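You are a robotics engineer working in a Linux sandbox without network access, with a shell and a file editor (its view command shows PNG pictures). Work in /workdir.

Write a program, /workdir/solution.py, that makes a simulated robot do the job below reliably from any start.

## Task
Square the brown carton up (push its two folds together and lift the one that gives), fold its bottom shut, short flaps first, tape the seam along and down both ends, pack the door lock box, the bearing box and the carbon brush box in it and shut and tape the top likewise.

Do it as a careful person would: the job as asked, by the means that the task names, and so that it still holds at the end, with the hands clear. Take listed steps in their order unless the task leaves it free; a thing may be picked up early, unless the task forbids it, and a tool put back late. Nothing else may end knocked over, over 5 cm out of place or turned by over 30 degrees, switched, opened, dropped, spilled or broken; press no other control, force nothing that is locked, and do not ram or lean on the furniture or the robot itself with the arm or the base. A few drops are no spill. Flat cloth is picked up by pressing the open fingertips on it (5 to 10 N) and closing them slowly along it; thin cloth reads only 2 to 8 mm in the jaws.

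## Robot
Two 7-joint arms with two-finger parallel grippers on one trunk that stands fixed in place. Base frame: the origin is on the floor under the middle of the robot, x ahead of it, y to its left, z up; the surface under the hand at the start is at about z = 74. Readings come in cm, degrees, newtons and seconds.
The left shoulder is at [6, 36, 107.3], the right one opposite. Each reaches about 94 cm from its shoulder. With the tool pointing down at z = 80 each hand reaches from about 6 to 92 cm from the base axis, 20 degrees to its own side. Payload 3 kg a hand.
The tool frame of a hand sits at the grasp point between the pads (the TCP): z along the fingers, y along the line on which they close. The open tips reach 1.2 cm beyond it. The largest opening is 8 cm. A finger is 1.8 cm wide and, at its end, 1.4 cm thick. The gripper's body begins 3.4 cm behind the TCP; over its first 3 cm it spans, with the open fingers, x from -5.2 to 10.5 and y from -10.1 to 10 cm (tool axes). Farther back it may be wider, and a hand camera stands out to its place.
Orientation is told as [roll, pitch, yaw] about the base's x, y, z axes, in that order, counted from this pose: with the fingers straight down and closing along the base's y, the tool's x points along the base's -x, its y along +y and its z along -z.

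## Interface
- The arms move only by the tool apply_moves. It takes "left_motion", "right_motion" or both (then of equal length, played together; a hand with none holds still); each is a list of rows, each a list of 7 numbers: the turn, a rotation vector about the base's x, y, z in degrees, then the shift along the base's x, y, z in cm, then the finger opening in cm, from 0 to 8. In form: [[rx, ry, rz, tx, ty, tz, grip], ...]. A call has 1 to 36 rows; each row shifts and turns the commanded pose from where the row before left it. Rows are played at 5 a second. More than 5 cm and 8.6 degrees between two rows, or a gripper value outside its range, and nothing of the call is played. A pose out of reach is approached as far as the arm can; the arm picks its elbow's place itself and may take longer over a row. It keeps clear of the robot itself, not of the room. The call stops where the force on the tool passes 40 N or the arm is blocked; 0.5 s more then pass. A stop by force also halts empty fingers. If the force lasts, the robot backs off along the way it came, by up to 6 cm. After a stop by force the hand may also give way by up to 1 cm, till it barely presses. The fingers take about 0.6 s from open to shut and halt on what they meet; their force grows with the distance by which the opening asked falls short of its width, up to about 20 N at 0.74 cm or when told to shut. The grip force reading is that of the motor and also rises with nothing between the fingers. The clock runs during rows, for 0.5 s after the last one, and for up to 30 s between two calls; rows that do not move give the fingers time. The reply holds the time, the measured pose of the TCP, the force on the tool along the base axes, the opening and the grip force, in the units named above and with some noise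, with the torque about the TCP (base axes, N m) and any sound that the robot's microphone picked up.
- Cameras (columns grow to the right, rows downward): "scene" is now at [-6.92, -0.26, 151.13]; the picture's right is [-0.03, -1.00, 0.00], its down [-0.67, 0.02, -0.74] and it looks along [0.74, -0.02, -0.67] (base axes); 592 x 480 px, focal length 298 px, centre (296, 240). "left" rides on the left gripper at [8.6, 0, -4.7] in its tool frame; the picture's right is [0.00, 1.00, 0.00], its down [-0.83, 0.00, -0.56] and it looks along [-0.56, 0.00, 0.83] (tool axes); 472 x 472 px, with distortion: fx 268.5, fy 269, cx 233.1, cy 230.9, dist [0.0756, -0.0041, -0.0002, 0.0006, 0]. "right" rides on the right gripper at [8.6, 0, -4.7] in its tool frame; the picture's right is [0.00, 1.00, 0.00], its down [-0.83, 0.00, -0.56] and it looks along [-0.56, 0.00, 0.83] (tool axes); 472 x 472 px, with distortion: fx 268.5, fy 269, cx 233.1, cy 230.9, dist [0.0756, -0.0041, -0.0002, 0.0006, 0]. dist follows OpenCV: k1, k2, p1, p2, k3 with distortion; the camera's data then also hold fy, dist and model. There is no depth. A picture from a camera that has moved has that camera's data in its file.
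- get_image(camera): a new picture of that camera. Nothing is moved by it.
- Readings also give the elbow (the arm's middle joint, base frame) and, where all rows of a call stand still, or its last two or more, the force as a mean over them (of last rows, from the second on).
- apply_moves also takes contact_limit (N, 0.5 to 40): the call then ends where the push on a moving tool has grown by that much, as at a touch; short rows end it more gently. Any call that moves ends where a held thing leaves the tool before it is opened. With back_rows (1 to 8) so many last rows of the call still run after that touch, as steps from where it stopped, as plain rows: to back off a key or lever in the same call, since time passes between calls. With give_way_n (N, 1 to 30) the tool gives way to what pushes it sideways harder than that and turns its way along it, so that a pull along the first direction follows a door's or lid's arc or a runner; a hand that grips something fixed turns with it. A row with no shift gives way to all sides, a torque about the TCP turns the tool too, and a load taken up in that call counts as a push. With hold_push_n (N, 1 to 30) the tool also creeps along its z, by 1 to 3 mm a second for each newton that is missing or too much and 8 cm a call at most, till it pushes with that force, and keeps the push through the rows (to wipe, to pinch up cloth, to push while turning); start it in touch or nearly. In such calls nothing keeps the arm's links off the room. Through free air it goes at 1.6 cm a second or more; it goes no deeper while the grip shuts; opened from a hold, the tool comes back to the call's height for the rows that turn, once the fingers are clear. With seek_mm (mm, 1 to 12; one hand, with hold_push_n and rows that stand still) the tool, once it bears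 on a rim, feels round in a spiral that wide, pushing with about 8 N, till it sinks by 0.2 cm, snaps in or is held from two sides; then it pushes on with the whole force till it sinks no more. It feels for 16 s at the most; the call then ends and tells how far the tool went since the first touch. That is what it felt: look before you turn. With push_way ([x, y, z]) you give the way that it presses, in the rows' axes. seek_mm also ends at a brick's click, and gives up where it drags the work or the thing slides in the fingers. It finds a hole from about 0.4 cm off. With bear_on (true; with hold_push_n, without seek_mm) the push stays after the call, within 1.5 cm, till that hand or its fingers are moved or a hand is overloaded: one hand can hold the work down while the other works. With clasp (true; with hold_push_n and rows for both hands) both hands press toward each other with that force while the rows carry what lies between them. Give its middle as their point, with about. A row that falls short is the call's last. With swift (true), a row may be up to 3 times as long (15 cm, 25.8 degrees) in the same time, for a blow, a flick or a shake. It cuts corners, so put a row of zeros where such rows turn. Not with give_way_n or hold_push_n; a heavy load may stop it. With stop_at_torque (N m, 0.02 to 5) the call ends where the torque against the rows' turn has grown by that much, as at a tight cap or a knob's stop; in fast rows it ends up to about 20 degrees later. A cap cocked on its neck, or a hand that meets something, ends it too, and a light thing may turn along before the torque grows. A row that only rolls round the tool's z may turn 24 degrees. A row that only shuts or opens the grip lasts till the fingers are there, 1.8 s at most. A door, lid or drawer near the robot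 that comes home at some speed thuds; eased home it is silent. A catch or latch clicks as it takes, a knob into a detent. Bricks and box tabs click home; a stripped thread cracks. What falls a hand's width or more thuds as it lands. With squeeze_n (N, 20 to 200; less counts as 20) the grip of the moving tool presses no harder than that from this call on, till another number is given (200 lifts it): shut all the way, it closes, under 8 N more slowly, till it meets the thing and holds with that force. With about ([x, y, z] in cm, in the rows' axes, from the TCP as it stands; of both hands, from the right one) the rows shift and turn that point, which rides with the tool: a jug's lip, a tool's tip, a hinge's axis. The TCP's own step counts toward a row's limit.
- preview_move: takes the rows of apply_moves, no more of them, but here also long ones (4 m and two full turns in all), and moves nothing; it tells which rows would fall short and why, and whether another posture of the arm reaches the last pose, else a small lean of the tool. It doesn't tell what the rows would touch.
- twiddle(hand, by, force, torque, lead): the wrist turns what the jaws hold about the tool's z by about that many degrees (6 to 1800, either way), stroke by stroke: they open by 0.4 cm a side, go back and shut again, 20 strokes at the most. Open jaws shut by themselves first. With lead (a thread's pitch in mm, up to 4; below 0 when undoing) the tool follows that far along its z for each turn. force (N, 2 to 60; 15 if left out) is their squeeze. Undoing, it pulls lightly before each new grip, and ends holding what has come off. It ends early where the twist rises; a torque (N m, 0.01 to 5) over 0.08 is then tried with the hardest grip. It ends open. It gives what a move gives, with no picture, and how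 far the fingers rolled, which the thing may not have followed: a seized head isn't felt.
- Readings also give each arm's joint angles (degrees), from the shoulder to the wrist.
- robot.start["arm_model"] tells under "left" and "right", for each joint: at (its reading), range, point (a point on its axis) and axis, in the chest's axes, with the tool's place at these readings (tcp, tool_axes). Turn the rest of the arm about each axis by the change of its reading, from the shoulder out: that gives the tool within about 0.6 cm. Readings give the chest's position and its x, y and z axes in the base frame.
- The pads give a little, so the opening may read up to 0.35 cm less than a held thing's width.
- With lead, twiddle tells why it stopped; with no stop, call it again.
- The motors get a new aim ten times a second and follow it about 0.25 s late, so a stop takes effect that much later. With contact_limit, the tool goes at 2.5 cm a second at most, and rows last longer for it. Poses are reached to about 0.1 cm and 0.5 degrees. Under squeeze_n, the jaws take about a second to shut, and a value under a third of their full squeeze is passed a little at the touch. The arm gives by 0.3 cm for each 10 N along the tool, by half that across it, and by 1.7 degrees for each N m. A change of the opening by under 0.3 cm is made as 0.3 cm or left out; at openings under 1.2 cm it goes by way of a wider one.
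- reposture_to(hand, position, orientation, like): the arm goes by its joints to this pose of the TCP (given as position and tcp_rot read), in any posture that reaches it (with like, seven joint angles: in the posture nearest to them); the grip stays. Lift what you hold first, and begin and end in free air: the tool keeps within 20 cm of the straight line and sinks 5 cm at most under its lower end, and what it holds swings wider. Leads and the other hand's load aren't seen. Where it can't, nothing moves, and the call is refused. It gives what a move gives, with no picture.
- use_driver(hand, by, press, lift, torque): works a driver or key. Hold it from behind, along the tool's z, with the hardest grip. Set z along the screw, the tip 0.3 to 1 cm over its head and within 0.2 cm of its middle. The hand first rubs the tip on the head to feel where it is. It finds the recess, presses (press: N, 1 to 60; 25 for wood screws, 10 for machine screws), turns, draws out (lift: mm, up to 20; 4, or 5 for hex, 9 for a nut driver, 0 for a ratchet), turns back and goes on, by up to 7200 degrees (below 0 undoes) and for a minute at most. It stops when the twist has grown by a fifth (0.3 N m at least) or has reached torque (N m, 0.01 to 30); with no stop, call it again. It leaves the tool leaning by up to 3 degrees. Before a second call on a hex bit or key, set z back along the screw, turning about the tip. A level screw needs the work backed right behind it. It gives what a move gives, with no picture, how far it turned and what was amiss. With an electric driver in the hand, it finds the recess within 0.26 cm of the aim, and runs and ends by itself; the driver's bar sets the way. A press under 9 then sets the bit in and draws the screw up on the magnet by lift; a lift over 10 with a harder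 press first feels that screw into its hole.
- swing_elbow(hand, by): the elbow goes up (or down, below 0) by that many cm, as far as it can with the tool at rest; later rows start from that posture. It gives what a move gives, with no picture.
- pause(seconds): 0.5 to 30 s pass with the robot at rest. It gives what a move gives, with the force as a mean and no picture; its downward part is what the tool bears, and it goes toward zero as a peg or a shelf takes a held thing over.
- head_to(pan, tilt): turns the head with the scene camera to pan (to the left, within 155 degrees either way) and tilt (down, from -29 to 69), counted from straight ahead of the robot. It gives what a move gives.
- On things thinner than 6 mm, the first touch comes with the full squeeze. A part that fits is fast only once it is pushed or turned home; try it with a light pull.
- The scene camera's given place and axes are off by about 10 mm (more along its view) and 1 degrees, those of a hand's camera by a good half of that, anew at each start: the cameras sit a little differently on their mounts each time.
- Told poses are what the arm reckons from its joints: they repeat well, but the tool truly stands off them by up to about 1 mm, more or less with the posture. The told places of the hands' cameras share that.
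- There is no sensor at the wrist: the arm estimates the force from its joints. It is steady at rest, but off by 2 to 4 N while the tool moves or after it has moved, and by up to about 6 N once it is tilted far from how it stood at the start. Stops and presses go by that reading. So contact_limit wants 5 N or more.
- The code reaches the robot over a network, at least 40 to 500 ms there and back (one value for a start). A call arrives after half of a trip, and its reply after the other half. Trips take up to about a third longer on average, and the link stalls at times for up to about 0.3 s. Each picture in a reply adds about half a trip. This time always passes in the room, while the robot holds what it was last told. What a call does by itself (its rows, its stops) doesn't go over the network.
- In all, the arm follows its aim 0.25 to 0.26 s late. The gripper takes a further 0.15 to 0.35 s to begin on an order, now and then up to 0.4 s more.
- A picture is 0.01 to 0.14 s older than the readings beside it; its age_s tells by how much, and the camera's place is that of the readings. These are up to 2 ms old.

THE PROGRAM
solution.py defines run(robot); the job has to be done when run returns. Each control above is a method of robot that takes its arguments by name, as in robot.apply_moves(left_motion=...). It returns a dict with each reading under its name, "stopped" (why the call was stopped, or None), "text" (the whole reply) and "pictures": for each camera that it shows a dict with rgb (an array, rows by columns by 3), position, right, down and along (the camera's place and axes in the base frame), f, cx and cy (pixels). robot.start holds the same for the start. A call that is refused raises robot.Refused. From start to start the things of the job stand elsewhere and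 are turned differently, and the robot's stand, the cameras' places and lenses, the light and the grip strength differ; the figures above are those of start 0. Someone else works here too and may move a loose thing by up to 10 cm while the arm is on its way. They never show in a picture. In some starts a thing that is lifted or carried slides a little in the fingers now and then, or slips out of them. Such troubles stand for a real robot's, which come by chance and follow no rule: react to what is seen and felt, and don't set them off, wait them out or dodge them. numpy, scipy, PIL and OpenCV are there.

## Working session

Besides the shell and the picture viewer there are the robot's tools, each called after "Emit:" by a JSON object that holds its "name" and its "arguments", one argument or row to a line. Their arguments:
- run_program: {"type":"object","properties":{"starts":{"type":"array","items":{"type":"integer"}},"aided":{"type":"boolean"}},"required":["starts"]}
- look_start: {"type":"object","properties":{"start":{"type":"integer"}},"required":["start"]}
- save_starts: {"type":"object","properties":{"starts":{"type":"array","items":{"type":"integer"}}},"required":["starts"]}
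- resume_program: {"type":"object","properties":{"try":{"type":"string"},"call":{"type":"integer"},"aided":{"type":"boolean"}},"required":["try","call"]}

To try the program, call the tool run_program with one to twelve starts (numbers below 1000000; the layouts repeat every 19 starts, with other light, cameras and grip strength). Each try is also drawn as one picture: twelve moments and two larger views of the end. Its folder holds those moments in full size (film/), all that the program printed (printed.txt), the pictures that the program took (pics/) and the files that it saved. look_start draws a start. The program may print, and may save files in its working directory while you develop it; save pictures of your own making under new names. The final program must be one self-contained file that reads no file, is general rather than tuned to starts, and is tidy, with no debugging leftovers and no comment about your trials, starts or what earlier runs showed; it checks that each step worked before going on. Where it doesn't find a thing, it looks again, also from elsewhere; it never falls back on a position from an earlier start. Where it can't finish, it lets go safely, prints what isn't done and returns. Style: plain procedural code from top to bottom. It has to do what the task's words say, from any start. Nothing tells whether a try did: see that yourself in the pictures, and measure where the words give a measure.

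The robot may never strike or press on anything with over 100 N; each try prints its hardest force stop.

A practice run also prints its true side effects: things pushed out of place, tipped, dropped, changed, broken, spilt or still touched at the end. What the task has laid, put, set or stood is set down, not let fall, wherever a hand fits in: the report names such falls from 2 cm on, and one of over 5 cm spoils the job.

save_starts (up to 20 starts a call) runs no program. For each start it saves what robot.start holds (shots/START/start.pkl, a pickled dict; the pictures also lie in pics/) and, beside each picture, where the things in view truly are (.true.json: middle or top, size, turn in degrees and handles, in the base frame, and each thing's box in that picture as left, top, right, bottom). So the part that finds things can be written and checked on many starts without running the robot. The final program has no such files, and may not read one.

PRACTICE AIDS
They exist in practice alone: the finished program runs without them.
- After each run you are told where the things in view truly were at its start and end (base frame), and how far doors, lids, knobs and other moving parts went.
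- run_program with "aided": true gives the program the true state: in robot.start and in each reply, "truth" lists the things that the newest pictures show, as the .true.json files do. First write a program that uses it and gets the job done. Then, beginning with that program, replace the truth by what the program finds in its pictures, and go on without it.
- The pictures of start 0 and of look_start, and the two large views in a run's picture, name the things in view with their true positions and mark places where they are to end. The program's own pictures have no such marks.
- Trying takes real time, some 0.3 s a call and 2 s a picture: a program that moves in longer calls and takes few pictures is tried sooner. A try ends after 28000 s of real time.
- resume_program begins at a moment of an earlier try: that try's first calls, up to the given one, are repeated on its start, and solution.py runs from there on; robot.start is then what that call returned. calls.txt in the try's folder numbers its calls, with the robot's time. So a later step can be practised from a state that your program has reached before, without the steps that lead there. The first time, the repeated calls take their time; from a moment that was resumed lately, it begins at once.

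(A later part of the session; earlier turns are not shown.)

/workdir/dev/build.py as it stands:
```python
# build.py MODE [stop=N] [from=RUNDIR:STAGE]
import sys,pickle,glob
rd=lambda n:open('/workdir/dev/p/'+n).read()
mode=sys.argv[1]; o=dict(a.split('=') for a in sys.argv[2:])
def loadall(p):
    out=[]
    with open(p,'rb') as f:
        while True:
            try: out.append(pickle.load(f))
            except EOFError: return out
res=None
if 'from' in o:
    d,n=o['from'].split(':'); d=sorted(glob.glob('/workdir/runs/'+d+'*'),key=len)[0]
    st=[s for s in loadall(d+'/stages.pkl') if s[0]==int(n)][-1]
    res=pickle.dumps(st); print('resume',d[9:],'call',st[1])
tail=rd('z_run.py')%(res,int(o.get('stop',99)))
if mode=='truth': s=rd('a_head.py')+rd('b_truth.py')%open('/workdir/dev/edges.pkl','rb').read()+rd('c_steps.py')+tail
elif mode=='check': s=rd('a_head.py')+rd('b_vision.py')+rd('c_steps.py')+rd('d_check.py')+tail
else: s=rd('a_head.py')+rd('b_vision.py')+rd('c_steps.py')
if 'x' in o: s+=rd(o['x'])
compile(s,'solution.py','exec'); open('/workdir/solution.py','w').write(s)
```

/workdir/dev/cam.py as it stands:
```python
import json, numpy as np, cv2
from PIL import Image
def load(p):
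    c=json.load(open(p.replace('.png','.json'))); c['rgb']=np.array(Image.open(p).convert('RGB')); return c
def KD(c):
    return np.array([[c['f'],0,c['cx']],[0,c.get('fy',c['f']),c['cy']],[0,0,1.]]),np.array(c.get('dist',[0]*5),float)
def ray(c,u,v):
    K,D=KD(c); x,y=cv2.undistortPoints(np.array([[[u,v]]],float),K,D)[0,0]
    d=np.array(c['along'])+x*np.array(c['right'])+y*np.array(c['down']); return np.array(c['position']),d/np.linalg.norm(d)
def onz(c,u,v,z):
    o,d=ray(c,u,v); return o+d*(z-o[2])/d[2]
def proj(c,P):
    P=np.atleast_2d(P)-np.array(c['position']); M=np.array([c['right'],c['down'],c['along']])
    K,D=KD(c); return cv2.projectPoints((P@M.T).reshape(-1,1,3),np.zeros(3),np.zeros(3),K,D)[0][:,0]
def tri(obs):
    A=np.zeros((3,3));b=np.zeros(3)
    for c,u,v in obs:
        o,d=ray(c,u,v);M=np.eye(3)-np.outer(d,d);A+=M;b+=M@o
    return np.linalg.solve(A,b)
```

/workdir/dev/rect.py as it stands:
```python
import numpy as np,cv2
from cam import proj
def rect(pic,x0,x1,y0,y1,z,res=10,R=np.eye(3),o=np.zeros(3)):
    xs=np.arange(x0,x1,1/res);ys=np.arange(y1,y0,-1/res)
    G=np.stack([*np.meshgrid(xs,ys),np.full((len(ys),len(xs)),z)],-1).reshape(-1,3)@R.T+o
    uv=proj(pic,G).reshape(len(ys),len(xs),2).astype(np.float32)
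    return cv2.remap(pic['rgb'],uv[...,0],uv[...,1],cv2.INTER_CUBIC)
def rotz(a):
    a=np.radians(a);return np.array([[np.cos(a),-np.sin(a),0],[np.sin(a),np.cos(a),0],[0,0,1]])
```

View /tmp/m.png

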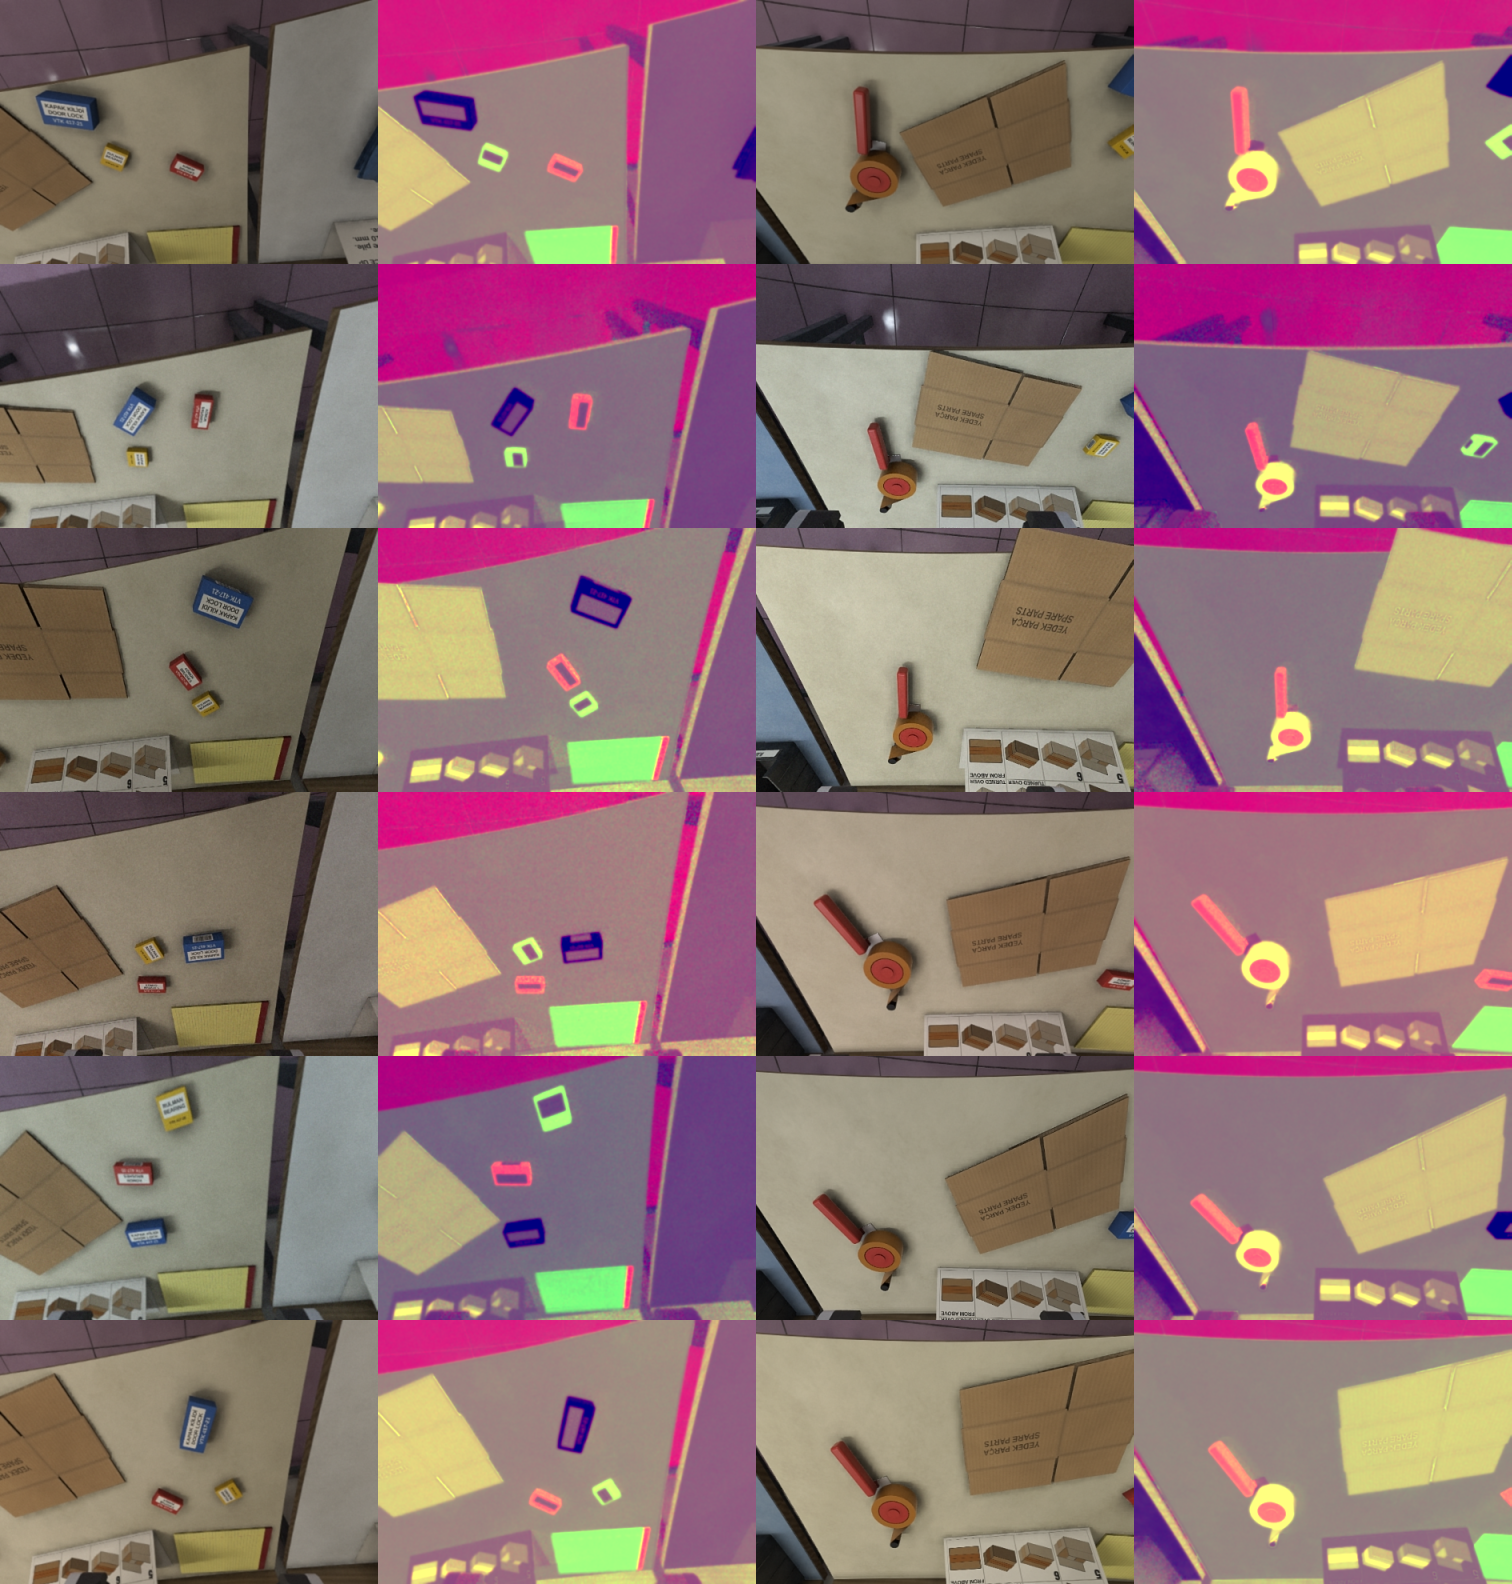

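```bash
cd /workdir/dev; wc -l p/*.py build.py lg.py rect.py cam.py; cat p/a_head.py
```

```text
  226 p/a_head.py
  110 p/b_truth.py
  565 p/c_steps.py
   43 p/x1.py
   40 p/z_run.py
   21 build.py
   25 lg.py
    9 rect.py
   19 cam.py
 1058 total
"""Square up a flat carton, tape its bottom, pack three boxes in it and tape its top.

Lengths are in cm and angles in degrees. A pose is (position, rotation matrix, finger opening).
A site is (position on the floor, yaw): a frame with x away from the robot and y to its left.
"""
import cv2
import numpy as np
from scipy.optimize import least_squares
from scipy.spatial.transform import Rotation

X, Y, Z = np.eye(3)
BASE = (np.zeros(3), 0.0)
SIDE = {'left': 1, 'right': -1}
TABLE = 74.0
SAFE = 108.0                                # tool height that clears the carton with its flaps up
REACH = 78.5                                # level distance from a shoulder for an upright tool
CAMERA = np.array([8.6, 0.0, -4.7])         # hand camera in the tool frame

LONG, SHORT = 10.15, 7.2                    # from the carton's middle to its end and side walls
BOARD, WALL, FLAP = 0.35, 10.1, 7.1         # board thickness, wall height, flap length
BOTTOM_RIM, TOP_RIM = 91.2, 84.25           # height of the long flaps' hinges, bottom up and top up
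FLARE = -50.0                               # lean of the top flaps once they are bent out of the way
BOXES = {'door lock box': (9.2, 5.2, 4.0), 'bearing box': (5.2, 5.2, 2.0), 'carbon brush box': (7.5, 4.0, 2.6)}
ROLLER = np.array([-17.9, -3.5, -1.0])      # the held gun's roller in the tool frame
GUN_LEAN = 12.0                             # lean of the hand at which the gun's handle rests against it

state = {}


class Trouble(Exception):
    """A step did not work."""


class Slipped(Trouble):
    """A held thing left the fingers."""


# ---------------------------------------------------------------- geometry

def cos(angle):
    return np.cos(np.radians(angle))


def sin(angle):
    return np.sin(np.radians(angle))


def unit(vector):
    return np.asarray(vector, float) / np.linalg.norm(vector)


def turn_about(axis, angle):
    return Rotation.from_rotvec(unit(axis) * angle, degrees=True).as_matrix()


def rotz(angle):
    return np.array([[cos(angle), -sin(angle), 0], [sin(angle), cos(angle), 0], [0, 0, 1]])


def wrap(angle, period=360):
    return (angle + period / 2) % period - period / 2


def axes(z, x):
    """Tool rotation with the fingers along z and the camera's side toward x."""
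    z = unit(z)
    x = unit(x - z * (np.asarray(x) @ z))
    return np.column_stack([x, np.cross(z, x), z])


def upright(yaw=0.0, lean=0.0):
    """Fingers down, the camera's side at the back, leaning forward by lean."""
    return rotz(yaw) @ axes([sin(lean), 0, -cos(lean)], -X)


def pose(point, rotation, opening, part=(0, 0, 0)):
    """The pose that brings a part of the tool to a point."""
    return np.asarray(point, float) - rotation @ np.asarray(part, float), rotation, opening


def raised(target, by):
    return target[0] + Z * by, target[1], target[2]


def opened(target, opening):
    return target[0], target[1], opening


def site_at(x, y, yaw):
    return np.array([x, y, 0.0]), float(yaw)


def point_on(site, point):
    return site[0] + np.asarray(point, float) @ rotz(site[1]).T


def pose_on(site, target):
    return point_on(site, target[0]), rotz(site[1]) @ target[1], target[2]


def between(site, goal, share):
    return site[0] + (goal[0] - site[0]) * share, site[1] + (goal[1] - site[1]) * share


def stretch(hand, point):
    """Level distance of a point from a hand's shoulder."""
    return np.hypot(point[0] - 6, point[1] - 36 * SIDE[hand])


def gap_to(points, site, size):
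    """Least level distance of points from a rectangle, below 0 inside it."""
    over = np.abs((np.atleast_2d(points) - site[0]) @ rotz(site[1]))[:, :2] - np.array(size[:2]) / 2
    return (np.linalg.norm(np.maximum(over, 0), axis=1) + np.minimum(over.max(axis=1), 0)).min()


def footprint(site, size):
    steps = np.linspace(-0.5, 0.5, 5)
    return point_on(site, [[a * size[0], b * size[1], 0] for a in steps for b in steps])


# ---------------------------------------------------------------- moving

def measured(hand):
    reply = state['reply']
    rotation = Rotation.from_euler('xyz', reply[hand + '_tcp_rot'], degrees=True).as_matrix() @ upright()
    return np.array(reply[hand + '_position'], float), rotation, state[hand][2]


def push(hand):
    return np.array(state['reply'][hand + '_wrist_force'], float)


def width(hand):
    return state['reply'][hand + '_gripper_width']


def wait(seconds):
    state['reply'] = state['robot'].pause(seconds=seconds)


def go(left=None, right=None, site=BASE, step=3.5, turn=7.5, **options):
    """Move through lists of poses given on a site. Tells whether a touch ended the move early."""
    paths = {hand: [state[hand]] + [pose_on(site, p) for p in path]
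             for hand, path in (('left', left), ('right', right)) if path}
    rows = {hand: [] for hand in paths}
    for i in range(1, len(left or right) + 1):
        legs = {hand: (Rotation.from_matrix(path[i][1] @ path[i - 1][1].T).as_rotvec(degrees=True),
                       path[i][0] - path[i - 1][0], path[i][2]) for hand, path in paths.items()}
        count = max(1, *(int(np.ceil(max(np.linalg.norm(spin) / turn, np.linalg.norm(shift) / step) - 1e-6))
                         for spin, shift, _ in legs.values()))
        for hand, (spin, shift, opening) in legs.items():
            rows[hand] += [[*map(float, spin / count), *map(float, shift / count), float(opening)]] * count
    stopped, state['heard'] = None, ''
    for first in range(0, max(map(len, rows.values())), 36):
        motions = {hand + '_motion': hand_rows[first:first + 36] for hand, hand_rows in rows.items()}
        state['reply'] = state['robot'].apply_moves(**motions, **options)
        state['heard'] += str(state['reply'].get('heard') or '')
        stopped = state['reply']['stopped']
        if stopped:
            break
    missed = 0
    for hand, path in paths.items():
        state[hand] = path[-1]
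        missed = max(missed, np.linalg.norm(measured(hand)[0] - path[-1][0]))
    if stopped or missed > 2.5 or 'hold_push_n' in options:
        for hand in SIDE if stopped else paths:
            state[hand] = measured(hand)
    if stopped and 'left the tool' in stopped:
        raise Slipped(stopped)
    if stopped and 'as much as was asked' not in stopped:
        raise Trouble(stopped)
    if not stopped and missed > 2.5 and 'hold_push_n' not in options:
        raise Trouble('a hand fell %.0f cm short of its aim' % missed)
    return bool(stopped)


def go_both(pairs, site, **options):
    return go([pair[0] for pair in pairs], [pair[1] for pair in pairs], site, **options)


def travel(left=None, right=None, site=BASE, height=SAFE):
    """Bring hands that are in free air to poses: up to a clear height, across and down."""
    paths = {}
    for hand, target in (('left', left), ('right', right)):
        if target:
            start = state[hand] = measured(hand)
            target = pose_on(site, target)
            paths[hand] = [raised(start, max(0, height - start[0][2])),
                           raised(target, max(0, height - target[0][2])), target]
    go(**paths, step=4.5)


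def elbows_up(*hands):
    """Keep the arms in the posture that leaves their wrists the most room."""
    for hand in hands:
        joints = state['reply'][hand + '_joint angles']
        if abs(joints[2]) > 60:
            try:
                state['reply'] = state['robot'].reposture_to(
                    hand=hand, position=list(state['reply'][hand + '_position']), orientation=list(state['reply'][hand + '_tcp_rot']),
                    like=[wrap(joints[0] + joints[2]), -10, 0, 120, 0, 60, joints[6]])
            except state['robot'].Refused:
                state['reply'] = state['robot'].swing_elbow(hand=hand, by=25)
            print('   elbow', hand, joints, state['reply'][hand + '_joint angles'], state['reply'][hand + '_elbow'], state['reply']['time'])
            state[hand] = measured(hand)


def rest_pose(hand):
    return pose([44, 40 * SIDE[hand] - 5, SAFE], upright(), 8)


def grip(hand, opening):
    go(**{hand: [opened(state[hand], opening)] * 3})


def gaze(target, heading, distance, lean=0.0, opening=8):
    """The pose from which a hand's camera has a target clear of the fingers in its picture."""
    rotation = upright(heading, lean)
    return pose(target, rotation, opening, CAMERA + distance * np.array([-sin(24), 0, cos(24)]))


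def gaze_from_shoulder(hand, target, distance):
    """A gaze along the line from the shoulder, leaning forward as much as the reach asks."""
    heading = np.degrees(np.arctan2(target[1] - 36 * SIDE[hand], target[0] - 6))
    views = [gaze(target, heading, distance, lean) for lean in range(0, 41, 5)]
    return next((view for view in views if stretch(hand, view[0] - 22 * view[1][:, 2]) < REACH - 6), views[-1])
```

```bash
cd /workdir/dev; cat p/b_truth.py p/z_run.py build.py lg.py rect.py cam.py
```

```text
# ---------------------------------------------------------------- dev: truth instead of vision
import pickle
EDGES = pickle.loads(%r)
LOG = []
def snap(cam, tag, **meta):
    r = state['robot'].get_image(camera=cam)
    T = {t['name'].replace('brown carton ', ''): t for t in r.get('truth', [])}
    pic = dict(r['pictures'][cam])
    pic['rgb'] = cv2.imencode('.png', pic['rgb'])[1]
    LOG.append(dict(tag=tag, cam=cam, pic=pic, truth=T, reply={k: v for k, v in state['reply'].items() if k not in ('pictures', 'text', 'truth')}, **meta))
    with open('log.pkl', 'ab') as f: pickle.dump(LOG.pop(), f)
    return T
def flaps(T):
    return ' '.join(''.join(w[0] + w[1] * (w in ('back', 'bottom')) for w in k.split()) + '=%%.0f' %% t['now'] for k, t in sorted(T.items()) if 'now' in t)
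def note(tag, cam=None):
    r = state['reply']
    print(tag, 't%%.0f' %% r['time'], *["| %%s %%s F%%s w%%s q%%s" %% (h[0], np.round(r[h + '_position'], 1).tolist(), np.round(r[h + '_wrist_force']).astype(int).tolist(), r[h + '_gripper_width'], np.round(r[h + '_joint angles']).astype(int).tolist()) for h in SIDE], state.get('heard'))
    if cam:
        T = snap(cam, 'note ' + tag); g = T.get('red tape gun')
        print('   ', flaps(T), (g['centre'], g['handles'], g['tilt']) if g else '')
def as_box(t):
    return site_at(*t['centre'][:2], t['yaw']), tuple(t['size'])
def as_gun(t):
    return (np.array([*t['handles'][0][:2], 0]) + rotz(t['yaw']) @ X * 5.8, t['yaw'])
def as_flat(t):
    return site_at(*t['centre'][:2], t['yaw'] + 90)
def on_table(points, margin):
    return points[:, 0].min() > state['edge'] + margin and points[:, 1].max() < state['left edge'] - margin
def survey():
    travel(gaze([74, 15, TABLE], -10, 52, 5), gaze([74, -42, TABLE], 0, 52, 5))
    T = {**{t['name']: t for t in state['robot'].start.get('truth', [])}, **snap('left', 'survey'), **snap('right', 'survey'), **snap('scene', 'survey')}
    if 'red tape gun' not in T:
        travel(right=gaze([74, -60, TABLE], -20, 40, 5)); T.update(snap('right', 'survey'))
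    key = min(EDGES, key=lambda k: np.linalg.norm(np.array(k) - np.r_[T['door lock box']['centre'][:2], T['bearing box']['centre'][:2]]))
    state['edge'], state['left edge'] = EDGES[key]
    flat = as_flat(T['brown carton'])
    state['on table'] = {n: as_box(T[n]) for n in BOXES}
    state['on table']['carton'] = ((point_on(flat, [0, -7, 0]), flat[1]), (24.3, 34))
    state['gun'] = as_gun(T['red tape gun'])
    g = T['red tape gun']
    reach = point_on(state['gun'], [[7, 9.5, 0], [-12, 2, 0], [19, -2, 0]])[:, 1].max()
    y = max(reach + 33, min(-6, state['left edge'] - 44))
    state['spot'] = site_at(np.clip(70, state['edge'] + 9.5, state['edge'] + 12), y, 0)
    c = point_on(flat, [0, -7, TABLE])
    for hand in ('right', 'left'):
        other = 'left' if hand == 'right' else 'right'
        for k, (heading, dist, lean) in enumerate(((-10, 42, 0), (45, 38, 22), (100, 40, 0))):
            view = gaze(c, -heading * SIDE[hand] + (-20 if hand == 'left' else 0), dist, lean)
            view = next(v for v in [gaze(c, -heading * SIDE[hand] + (-20 if hand == 'left' else 0), dist, lean + more) for more in range(0, 41, 5)] + [view] if stretch(hand, v[0] - 22 * v[1][:, 2]) < REACH - 4 or v is view)
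            try: travel(**{hand: view, other: rest_pose(other)}, height=100)
            except Trouble as t: print('calib', hand, k, t)
            snap(hand, 'calib')
    travel(rest_pose('left'), rest_pose('right')); elbows_up('left', 'right')
    print('spot', state['spot'], 'edges', EDGES[key], 'gun reach', reach)
    state['carton'] = flat
def find_box(name):
    site, size = state['on table'][name]
    travel(left=gaze_from_shoulder('left', site[0] + Z * 76, 28), height=92)
    T = snap('left', 'box', name=name)
    if name not in T: T = snap('scene', 'box', name=name)
    state['on table'][name] = as_box(T[name])
    print(name, T[name]['centre'], T[name]['yaw'], T[name]['tilt'])
    return state['on table'][name]
def box_is_at(name, box):
    T = snap('left', 'box near', name=name)
    return name in T and np.linalg.norm(as_box(T[name])[0][0] - box[0][0]) < 0.5
def box_is_packed(name, site):
    T = snap('left', 'packed', name=name)
    print('packed?', [(n, T[n]['centre'], T[n]['yaw'], T[n]['tilt']) for n in BOXES if n in T], site)
    return name in T and np.linalg.norm(as_box(T[name])[0][0] - site[0]) < 9
def find_gun():
    travel(right=gaze_from_shoulder('right', point_on(state['gun'], [3, 0, 77]), 34), height=100)
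    T = snap('right', 'gun')
    if 'red tape gun' in T: state['gun'] = as_gun(T['red tape gun']); print('gun', state['gun'], T['red tape gun']['tilt'])
    return state['gun']
def gun_is_at(gun):
    T = snap('right', 'gun near')
    return 'red tape gun' not in T or np.linalg.norm(as_gun(T['red tape gun'])[0] - gun[0]) < 0.5
def find_flat():
    flat = state['carton']
    c = point_on(flat, [0, -7, TABLE])
    travel(right=gaze(c + X * 2, 20, 42, 0), height=95)
    T = snap('right', 'flat')
    if 'brown carton' not in T: T.update(snap('scene', 'flat'))
    if 'brown carton' not in T:
        t = T['left wall']; y = T['inside']['yaw'] if 'inside' in T else t['yaw']
        T['brown carton'] = dict(centre=np.array(t['centre']) + rotz(y) @ X * 3, yaw=y)
    print('flat', as_flat(T['brown carton']), flaps(T))
    state['carton'] = as_flat(T['brown carton'])
    return state['carton']
def find_carton(shape, rim=0, lean=0, hands=('left', 'right')):
    site = state['carton']
    travel(**{h: gaze(site[0] + Z * (max(rim, 84) - 4), -55 * SIDE[h], 45, 12) for h in hands})
    elbows_up(*hands)
    T = {}
    for h in hands: T.update(snap(h, 'carton', shape=shape, rim=rim, lean=lean, guess=site))
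    if 'brown carton' not in T or 'back wall' not in T: T.update(snap('scene', 'carton', shape=shape, rim=rim, lean=lean, guess=site))
    P = lambda k: np.array(T[k]['centre'])
    if 'brown carton' in T and 'back wall' in T: c = (P('brown carton') + P('back wall')) / 2
    elif 'left wall' in T and 'right wall' in T: c = (P('left wall') + P('right wall')) / 2
    elif 'inside' in T and shape not in ('lying', 'on end'): c = np.array(T['inside']['top'])
    else: c = site[0]; print('no truth', list(T))
    if shape == 'on end' and 'brown carton' in T and 'back wall' in T:
        d = P('brown carton') - P('back wall'); yaw = np.degrees(np.arctan2(d[1], d[0]))
    else: yaw = T['brown carton']['yaw'] if 'brown carton' in T else T['inside']['yaw'] if 'inside' in T else site[1]
    new = state['carton'] = site_at(c[0], c[1], wrap(yaw, 90))
    print('== %%s t%%.0f' %% (shape, state['reply']['time']), np.round(c, 1), 'moved', np.round(new[0] - site[0], 1)[:2], 'yaw', new[1], flaps(T), 'q', *[np.round(state['reply'][h + '_joint angles']).astype(int).tolist() for h in SIDE])
    return new

import pickle as _pk, traceback as _tb
RESUME = %r
STOP = %r
_print = print
def print(*a):
    with open('debug.txt', 'a') as d: _print(*a, file=d)
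    if str(a[0]).startswith(('NOT DONE', 'ALL DONE', 'the ', 'CHECK')): _print(*a)
class _Count:
    def __init__(self, robot): self._r = robot; self.n = 0; self.start = robot.start; self.Refused = robot.Refused
    def __getattr__(self, k):
        f = getattr(self._r, k)
        def call(*a, **kw):
            self.n += 1
            r = f(*a, **kw)
            if k != 'get_image' and 'time' in r:
                with open('debug.txt', 'a') as d: d.write('      c%%d %%s t%%.1f %%s %%s %%s\n' %% (self.n, k[:5], r['time'], ' '.join("| %%s %%s F%%s w%%s" %% (h[0], np.round(r[h + '_position'], 1).tolist(), np.round(r[h + '_wrist_force']).astype(int).tolist(), r[h + '_gripper_width']) for h in SIDE), r.get('heard') or '', r['stopped'] or ''))
            return r
        return call
def run(robot):
    robot = _Count(robot)
    state.update(robot=robot, reply=robot.start, left=(None, None, 8), right=(None, None, 8))
    state.update(left=measured('left'), right=measured('right'))
    first = 0
    if RESUME:
        first, robot.n, saved = _pk.loads(RESUME)
        state.update(saved)
    for number, (name, step, arguments) in enumerate(STEPS):
        if number < first: continue
        with open('stages.pkl', 'ab') as f: _pk.dump((number, robot.n, {k: v for k, v in state.items() if k not in ('robot', 'reply')}), f)
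        if number == STOP: return
        print('#', number, name, 'call', robot.n, 't', state['reply']['time'])
        try:
            step(*arguments)
        except Exception as trouble:
            print('NOT DONE:', name, '-', repr(trouble)[:200], '| line', [f.name + ':' + str(f.lineno) for f in _tb.extract_tb(trouble.__traceback__)][1:])
            note('trouble', 'scene')
            return
    travel(rest_pose('left'), rest_pose('right'))
    print('ALL DONE', state['reply']['time'])
# build.py MODE [stop=N] [from=RUNDIR:STAGE]
import sys,pickle,glob
rd=lambda n:open('/workdir/dev/p/'+n).read()
mode=sys.argv[1]; o=dict(a.split('=') for a in sys.argv[2:])
def loadall(p):
    out=[]
    with open(p,'rb') as f:
        while True:
            try: out.append(pickle.load(f))
            except EOFError: return out
res=None
if 'from' in o:
    d,n=o['from'].split(':'); d=sorted(glob.glob('/workdir/runs/'+d+'*'),key=len)[0]
    st=[s for s in loadall(d+'/stages.pkl') if s[0]==int(n)][-1]
    res=pickle.dumps(st); print('resume',d[9:],'call',st[1])
tail=rd('z_run.py')%(res,int(o.get('stop',99)))
if mode=='truth': s=rd('a_head.py')+rd('b_truth.py')%open('/workdir/dev/edges.pkl','rb').read()+rd('c_steps.py')+tail
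elif mode=='check': s=rd('a_head.py')+rd('b_vision.py')+rd('c_steps.py')+rd('d_check.py')+tail
else: s=rd('a_head.py')+rd('b_vision.py')+rd('c_steps.py')
if 'x' in o: s+=rd(o['x'])
compile(s,'solution.py','exec'); open('/workdir/solution.py','w').write(s)
import pickle,glob,cv2,numpy as np,sys
def loadall(p):
    out=[]
    with open(p,'rb') as f:
        while True:
            try: out.append(pickle.load(f))
            except EOFError: return out
def log(d):
    L=loadall(sorted(glob.glob('/workdir/runs/'+d+'*'),key=len)[0]+'/log.pkl')
    for e in L: e['pic']['rgb']=cv2.imdecode(e['pic']['rgb'],1)
    return L
def sheet(ims,cols,out='/tmp/m.png',scale=1,labels=None):
    ims=[cv2.resize(np.ascontiguousarray(i),None,fx=scale,fy=scale,interpolation=cv2.INTER_AREA if scale<1 else cv2.INTER_CUBIC) for i in ims]
    h=max(i.shape[0] for i in ims);w=max(i.shape[1] for i in ims)
    W=np.zeros((h*((len(ims)+cols-1)//cols),w*cols,3),np.uint8)
    for k,i in enumerate(ims):
        if labels: cv2.putText(i,str(labels[k]),(3,14),0,0.45,(255,255,0),1)
        W[k//cols*h:k//cols*h+i.shape[0],k%cols*w:k%cols*w+i.shape[1]]=i
    cv2.imwrite(out,W[...,::-1])
if __name__=='__main__':
    ims=[];lab=[]
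    for d in sys.argv[4:]:
        for i,e in enumerate(log(d)):
            if any(k in e['tag']+' '+e.get('shape','')+' '+e['cam'] for k in sys.argv[3].split(',')): ims.append(e['pic']['rgb']);lab.append(f"{d} {i} {e['tag']} {e.get('shape','')}")
    sheet(ims,int(sys.argv[1]),scale=float(sys.argv[2]),labels=lab)
import numpy as np,cv2
from cam import proj
def rect(pic,x0,x1,y0,y1,z,res=10,R=np.eye(3),o=np.zeros(3)):
    xs=np.arange(x0,x1,1/res);ys=np.arange(y1,y0,-1/res)
    G=np.stack([*np.meshgrid(xs,ys),np.full((len(ys),len(xs)),z)],-1).reshape(-1,3)@R.T+o
    uv=proj(pic,G).reshape(len(ys),len(xs),2).astype(np.float32)
    return cv2.remap(pic['rgb'],uv[...,0],uv[...,1],cv2.INTER_CUBIC)
def rotz(a):
    a=np.radians(a);return np.array([[np.cos(a),-np.sin(a),0],[np.sin(a),np.cos(a),0],[0,0,1]])
import json, numpy as np, cv2
from PIL import Image
def load(p):
    c=json.load(open(p.replace('.png','.json'))); c['rgb']=np.array(Image.open(p).convert('RGB')); return c
def KD(c):
    return np.array([[c['f'],0,c['cx']],[0,c.get('fy',c['f']),c['cy']],[0,0,1.]]),np.array(c.get('dist',[0]*5),float)
def ray(c,u,v):
    K,D=KD(c); x,y=cv2.undistortPoints(np.array([[[u,v]]],float),K,D)[0,0]
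    d=np.array(c['along'])+x*np.array(c['right'])+y*np.array(c['down']); return np.array(c['position']),d/np.linalg.norm(d)
def onz(c,u,v,z):
    o,d=ray(c,u,v); return o+d*(z-o[2])/d[2]
def proj(c,P):
    P=np.atleast_2d(P)-np.array(c['position']); M=np.array([c['right'],c['down'],c['along']])
    K,D=KD(c); return cv2.projectPoints((P@M.T).reshape(-1,1,3),np.zeros(3),np.zeros(3),K,D)[0][:,0]
def tri(obs):
    A=np.zeros((3,3));b=np.zeros(3)
    for c,u,v in obs:
        o,d=ray(c,u,v);M=np.eye(3)-np.outer(d,d);A+=M;b+=M@o
    return np.linalg.solve(A,b)
```

```bash
cd /workdir/dev; sed -n 1,300p p/c_steps.py
```

```text
# ---------------------------------------------------------------- the boxes

def box_grips(box, obstacles):
    """Upright grips on a box with the room that each leaves beside the fingers, the best first."""
    site, size = box
    grips = []
    for quarter in range(4):
        length, across = (size[0], size[1]) if quarter % 2 == 0 else (size[1], size[0])
        yaw = wrap(site[1] + 90 * quarter)
        if across > 6 or not -125 <= yaw <= 85:
            continue
        for shift in (0, -0.2 * length, 0.2 * length):
            for opening in (min(8, across + 2.6), across + 1.2):
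                point = point_on((site[0], yaw), [shift, 0, max(TABLE + 1.7, TABLE + size[2] - 1.2)])
                fingers = point_on((point, yaw), [[x, side * (opening / 2 + y), 0]
                                                  for x in (-0.9, 0.9) for y in (0, 1, 2) for side in (-1, 1)])
                room = min([1.0] + [gap_to(fingers, *other) for other in obstacles])
                cost = abs(yaw + 20) / 400 + abs(shift) / 8 - opening / 6 - room
                if stretch('left', point) <= REACH:
                    grips.append((cost, room, pose(point, upright(yaw), opening)))
    return [grip[1:] for grip in sorted(grips, key=lambda grip: grip[0])]


def end_grips(box, obstacles):
    """Leaning grips on one end of a long box; once the tool is upright, the other end hangs low."""
    site, size = box
    grips = []
    for yaw in (wrap(site[1]), wrap(site[1] + 180)):
        point = point_on((site[0], yaw), [size[0] / 2 - 1.6, 0, TABLE + size[2] - 0.6])
        rotation = upright(yaw, -22)
        fingers = point_on((point, yaw), [[x, side * y, 0] for x in (-1, 2) for y in (3.8, 5.8) for side in (-1, 1)])
        if -135 <= yaw <= 90 and stretch('left', point - 22 * rotation[:, 2]) <= REACH - 2:
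            grips.append((min([1.0] + [gap_to(fingers, *other) for other in obstacles]), pose(point, rotation, 7.6)))
    return sorted(grips, key=lambda grip: -grip[0])


def others(name):
    return [thing for other, thing in state['on table'].items() if other != name]


def slide(hand, press, site, goal):
    """Press the fingertips on a light thing at a pose on its site and slide it to another site."""
    go(**{hand: [raised(press, 1.0)]}, site=site, step=2)
    go(**{hand: [raised(press, -0.6)]}, site=site, step=0.2, contact_limit=6)
    press = raised(press, state[hand][0][2] - press[0][2])
    go(**{hand: [pose_on(between(site, goal, share), press) for share in np.linspace(0, 1, 9)]},
       step=1.2, turn=3, hold_push_n=7)
    go(**{hand: [raised(state[hand], 5)]}, step=2)


def draw_box_near(name):
    site, size = state['on table'][name]
    heading = np.degrees(np.arctan2(site[0][1] - 36, site[0][0] - 6))
    start = (site[0], heading)
    far = stretch('left', site[0]) - (REACH - 3)
    goals = [(site[0] - rotz(heading + aside) @ X * far / cos(aside), heading) for aside in (0, -25, 25, -45, 45)]
    goal = max(goals, key=lambda goal: min([2.0] + [gap_to(footprint((goal[0], site[1]), size), *other)
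                                                    for other in others(name)]))
    press = pose([0, 0, TABLE + size[2]], upright(0, 30), 1.0, (0.9, 0, 1.2))
    travel(left=raised(press, 5), site=start, height=90)
    slide('left', press, start, goal)
    state['on table'][name] = ((goal[0], site[1]), size)


def take_box(name, grips_of):
    """Grip a box and lift it a little. Gives the grip, or None where there is no grip of that kind."""
    for _ in range(8):
        box = find_box(name)
        if stretch('left', box[0][0]) > REACH - 0.5:
            draw_box_near(name)
            continue
        grips = grips_of(box, others(name))
        if not grips or (grips_of is end_grips and grips[0][0] < 0.2):
            return None
        target = grips[0][1]
        travel(left=raised(target, 8), height=88)
        if not box_is_at(name, box):
            continue
        go(left=[raised(target, 3)])
        if go(left=[target], step=0.5, contact_limit=12):
            go(left=[raised(target, 8)])
            continue
        grip('left', 0)
        if min(abs(width('left') - side) for side in box[1][:2]) < 0.7:
            return opened(target, 0)
        go(left=[target] * 3 + [raised(target, 8)])
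    raise Trouble('the %s could not be gripped' % name)


def out_of_the_way(site, size):
    corners = footprint(site, size)
    local = (corners - state['spot'][0]) @ rotz(state['spot'][1])
    return local[:, 1].min() >= 29 or local[:, 0].min() >= 23


def parking_site(name):
    """A free place near the table's front edge, beside the room that the hands need at the carton."""
    size = state['on table'][name][1]
    best = None
    for x in np.arange(-8, 24, 1.0):
        for y in np.arange(31, 48, 1.0):
            for yaw in (0, 90):
                site = (point_on(state['spot'], [x, y, 0]), state['spot'][1] + yaw)
                corners = footprint(site, size)
                if stretch('left', site[0]) > REACH - 2 or not out_of_the_way(site, size) or not on_table(corners, 1.5):
                    continue
                room = min([3.2] + [gap_to(corners, *other) for other in others(name)])
                cost = x + 0.2 * y + yaw / 90 - 12 * room
                if room > 0.8 and (best is None or cost < best[0]):
                    best = cost, site
    if best is None:
        raise Trouble('there is no room to put the %s aside' % name)
    return best[1]


def put_aside(name):
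    for _ in range(4):
        try:
            held = take_box(name, box_grips)
            site, size = state['on table'][name]
            goal = parking_site(name)
            spins = [goal[1] - site[1] + 180 * k for k in range(-2, 3)]
            yaw = np.degrees(np.arctan2(-held[1][1, 0], -held[1][0, 0]))
            spin = min(spins, key=lambda spin: abs(yaw + spin + 30))
            local = (held[0] - site[0], held[1], 0)
            way = [pose_on(between((site[0], 0), (goal[0], spin), share), local) for share in np.linspace(0, 1, 4)]
            go(left=[raised(held, 2)], step=1)
            go(left=[raised(p, 4.7) for p in way] + [raised(way[-1], 1)], step=3)
            go(left=[raised(way[-1], 0.05)], step=0.4)
            kept = width('left') > 1
            opening = min(8, width('left') + 1.6)
            go(left=[opened(way[-1], opening)] * 4 + [raised(opened(way[-1], opening), 10)])
            if kept:
                state['on table'][name] = (goal, size)
                return
        except Slipped:
            print('the %s slipped from the fingers' % name)
            go(left=[raised(opened(state['left'], 8), 10)])
    raise Trouble('the %s could not be put aside' % name)


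def make_room():
    names = sorted(BOXES, key=lambda name: -state['on table'][name][0][0][1])
    names.sort(key=lambda name: stretch('left', state['on table'][name][0][0]) > REACH - 0.5)
    for name in names:
        if not out_of_the_way(*state['on table'][name]):
            put_aside(name)
    travel(left=rest_pose('left'), height=95)


def pack(name, site, ahead, height):
    """Set a box down in the carton with the upright tool that far past its middle and at that height."""
    for _ in range(4):
        try:
            held = take_box(name, end_grips if name == 'door lock box' else box_grips)
            if held is None:
                put_aside(name)
                continue
            box_site, size = state['on table'][name]
            if name != 'door lock box':
                ahead_now = ahead - (held[0] - box_site[0]) @ held[1][:, 0]
                target = pose([ahead_now, 0, max(80.45, height + held[0][2] - TABLE)], upright(), 0)
            else:
                target = pose([ahead, 0, height], upright(), 0)
            go(left=[raised(held, 2)], step=1)
            travel(left=raised(target, 14), site=site, height=97)
            go(left=[raised(target, 2)], site=site, step=2)
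            if width('left') < 1:
                raise Slipped()
            go(left=[target], site=site, step=0.3, contact_limit=7)
            free = opened(state['left'], min(8, width('left') + 2))
            go(left=[free] * 4 + [raised(free, 16)], step=2.5)
        except Slipped:
            print('the %s slipped from the fingers' % name)
            go(left=[raised(opened(state['left'], 8), 10)])
        if box_is_packed(name, site):
            del state['on table'][name]
            return
    raise Trouble('the %s is not in the carton' % name)


# ---------------------------------------------------------------- squaring the carton up

def bring_flat_carton():
    """Slide the flat carton to the working spot. Its site lies under the middle of its lower wall."""
    middle = np.array([0, -7.0, 0])
    for _ in range(5):
        flat = find_flat()
        off = (flat[0] - state['spot'][0]) @ rotz(state['spot'][1])
        if abs(off[0]) < 2 and abs(off[1]) < 2 and abs(flat[1] - state['spot'][1]) < 7:
            del state['on table']['carton']
            return
        start = (point_on(flat, middle), flat[1])
        goal = (point_on(state['spot'], middle), state['spot'][1])
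        press = pose([-1, 0, TABLE + 1.0], upright(), 8, (0, 0, 1.2))
        travel(right=raised(press, 5), site=start, height=95)
        slide('right', press, start, goal)
        state['carton'] = state['spot']
    raise Trouble('the flat carton could not be brought into reach')


def square_up():
    flat = state['carton']
    # Squeeze the two folds together; the right one gives and is led up along its arc.
    rotation = axes([0, -sin(4), -cos(4)], Y)

    def squeeze(inward, fold, height):
        return (pose([0, 10 - inward, TABLE + 0.3], rotation, 0, (-0.9, 0, 1.2)),
                pose([0, -fold + inward, TABLE + height], rotation, 0, (0.9, 0, 1.2)))

    def arc(angle, inward):
        return squeeze(inward, 10 + 14 * cos(angle), 14 * sin(angle) - 0.3)

    apart = squeeze(-1.5, 24, 0.2)
    travel(raised(apart[0], 6), raised(apart[1], 6), flat, height=95)
    go_both([apart], flat, step=1.2)
    go_both([squeeze(0, 24, 0.2)], flat, step=0.4)
    go_both([squeeze(0.2 * i, 24, 0.2 + 0.15 * i) for i in range(1, 9) for _ in range(2)], flat)
    note('squeezed')
    go_both([arc(*step) for step in ((10, 0.9), (15, 0.6), (20, 0.45), (30, 0.35), (40, 0.3), (50, 0.3))], flat, step=0.5)
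    note('lifted')
    go(right=[arc(angle, 0)[1] for angle in (40, 30, 20)] + [squeeze(0, 26, 4)[1]], site=flat, step=1)
    go_both([squeeze(-2, 24, 4), (raised(squeeze(-3, 24, 4)[0], 14), raised(squeeze(-3, 24, 4)[1], 10))], flat)
    note('released')

    # With the left hand as a stop, the right one rolls the walls on and past square, since they spring back.
    def stop(y, height=0.3):
        return pose([0, y, TABLE + height], axes([0, -cos(40), -sin(40)], Z), 0, (-0.9, 0, 1.2))

    def roll(angle, lift, back=0.0):
        fold = 10 + 14 * cos(angle) + BOARD * sin(angle)
        point = [0, -fold + 5.4 - back, TABLE + 0.7 + 14 * sin(angle) + lift]
        return pose(point, axes([0, sin(20), -cos(20)], -X), 4.5, (0, 2.25, 1.2))

    go([pose_on(BASE, (raised(stop(13), 14)[0], upright(), 0)), stop(13, 10)],
       [raised(roll(20, 0, 3), 10), raised(roll(20, 0, 3), 6)], flat)
    go([stop(12.3), stop(10.8)], [roll(20, 0.4, 2.5), roll(20, 0.2, 1.2)], flat, step=1)
    go(right=[roll(20, 0.2)] + [roll(angle, np.interp(angle, [60, 70, 80], [0.1, -0.1, -0.5])) for angle in range(30, 81, 10)]
       + [roll(83, -1.4)], site=flat, step=0.7)
    note('80')
    go(left=[stop(14, 3), stop(22, 22)], site=flat)
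    note('alone', 'scene')
    go(right=[roll(90, -1.4), roll(100, -1.3)], site=flat, step=0.7)
    note('100', 'scene')
    go(right=[roll(110, -1.0), roll(120, -0.7), roll(128, -0.5), roll(134, -0.5)], site=flat, step=0.7)
    note('over', 'scene')
    go(right=[roll(angle, -0.3) for angle in (130, 120, 110, 100, 90)] + [roll(90, 3, 1.5), roll(90, 8, 3)], site=flat, step=0.9)
    find_carton('lying')


# ---------------------------------------------------------------- turning the carton

def clasp(point, half, roll):
    """Both hands on the walls that face sideways, that far from a point and rolled about the line between them."""
    up = turn_about(Y, roll) @ Z
    return [pose(point + side * half * Y, axes(-side * cos(25) * Y - sin(25) * up, up), 6, (0.9, 0, 1.2))
            for side in (1, -1)]


def tip_over(half, point, roll, ahead, beyond, height):
    """Take the carton between both hands at a point and tip it away from the robot by a quarter turn.

    It is set down that far ahead of the working spot, with the hands that far beyond its middle and at that height.
    """
    site, point, half = state['carton'], np.array(point, float), half + BOARD / 2
    state['carton'] = (point_on(state['spot'], X * ahead), state['spot'][1])
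    goal = (point_on(state['carton'], X * beyond), state['spot'][1])
    tight = half - 0.5
    travel(*clasp(point + Z * 10, half + 3.5, roll), site)
    go_both([clasp(point, half + 2.5, roll), clasp(point, half + 0.8, roll)], site, step=2.5)
    go_both([clasp(point, tight, roll)], site, step=0.3)
    note('clasped')
    go_both([clasp(point * [1, 1, 0] + Z * 92, tight, roll)], site, step=1.5)
    go_both([[pose_on(between(site, goal, share), hand) for hand in clasp(point * [1 - share, 1, 0] + Z * 92, tight, roll + 90 * share)]
             for share in np.linspace(0, 1, 19)[1:]], BASE, turn=5.5)
    note('tipped')
    go_both([clasp(Z * (height + 1), tight, roll + 90)], goal, step=1.5)
    go_both([clasp(Z * height, tight, roll + 90), clasp(Z * height, half + 0.8, roll + 90)], goal, step=0.4)
    go_both([clasp(Z * height, half + 2.5, roll + 90), clasp(Z * (height + 10), half + 3.5, roll + 90),
             clasp(Z * SAFE - X * 5, half + 7, -45)], goal)


def spin(site, half, rim, flare, spot):
    """Pinch the near flap and turn the carton on the table until that flap is on the right."""
    def pinch(opening, back=0.0, angle=0.4 * flare):
        along = turn_about(Y, 0.4 * flare) @ Z
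        point = -X * half + Z * rim + turn_about(Y, angle) @ Z * 5.5
        return pose(point + along * back, axes(-along, -Y), opening)

    goal = (spot[0], spot[1] + 90)
    travel(rest_pose('left'), pose_on(site, pinch(5, 7, flare)))
    go(right=[pinch(5, 0, flare), pinch(5)], site=site, step=1.5)
    grip('right', 0)
    if width('right') < 0.1:
        go(right=[pinch(5)] * 3 + [pinch(5, 7)], site=site)
        raise Trouble('the flap was not caught')
    go(right=[raised(pose_on(between(site, goal, share), pinch(0)), 0.1) for share in np.linspace(0, 1, 19)[1:]], turn=5)
    go(right=[pinch(5)] * 3 + [pinch(5, 7)], site=goal)
```

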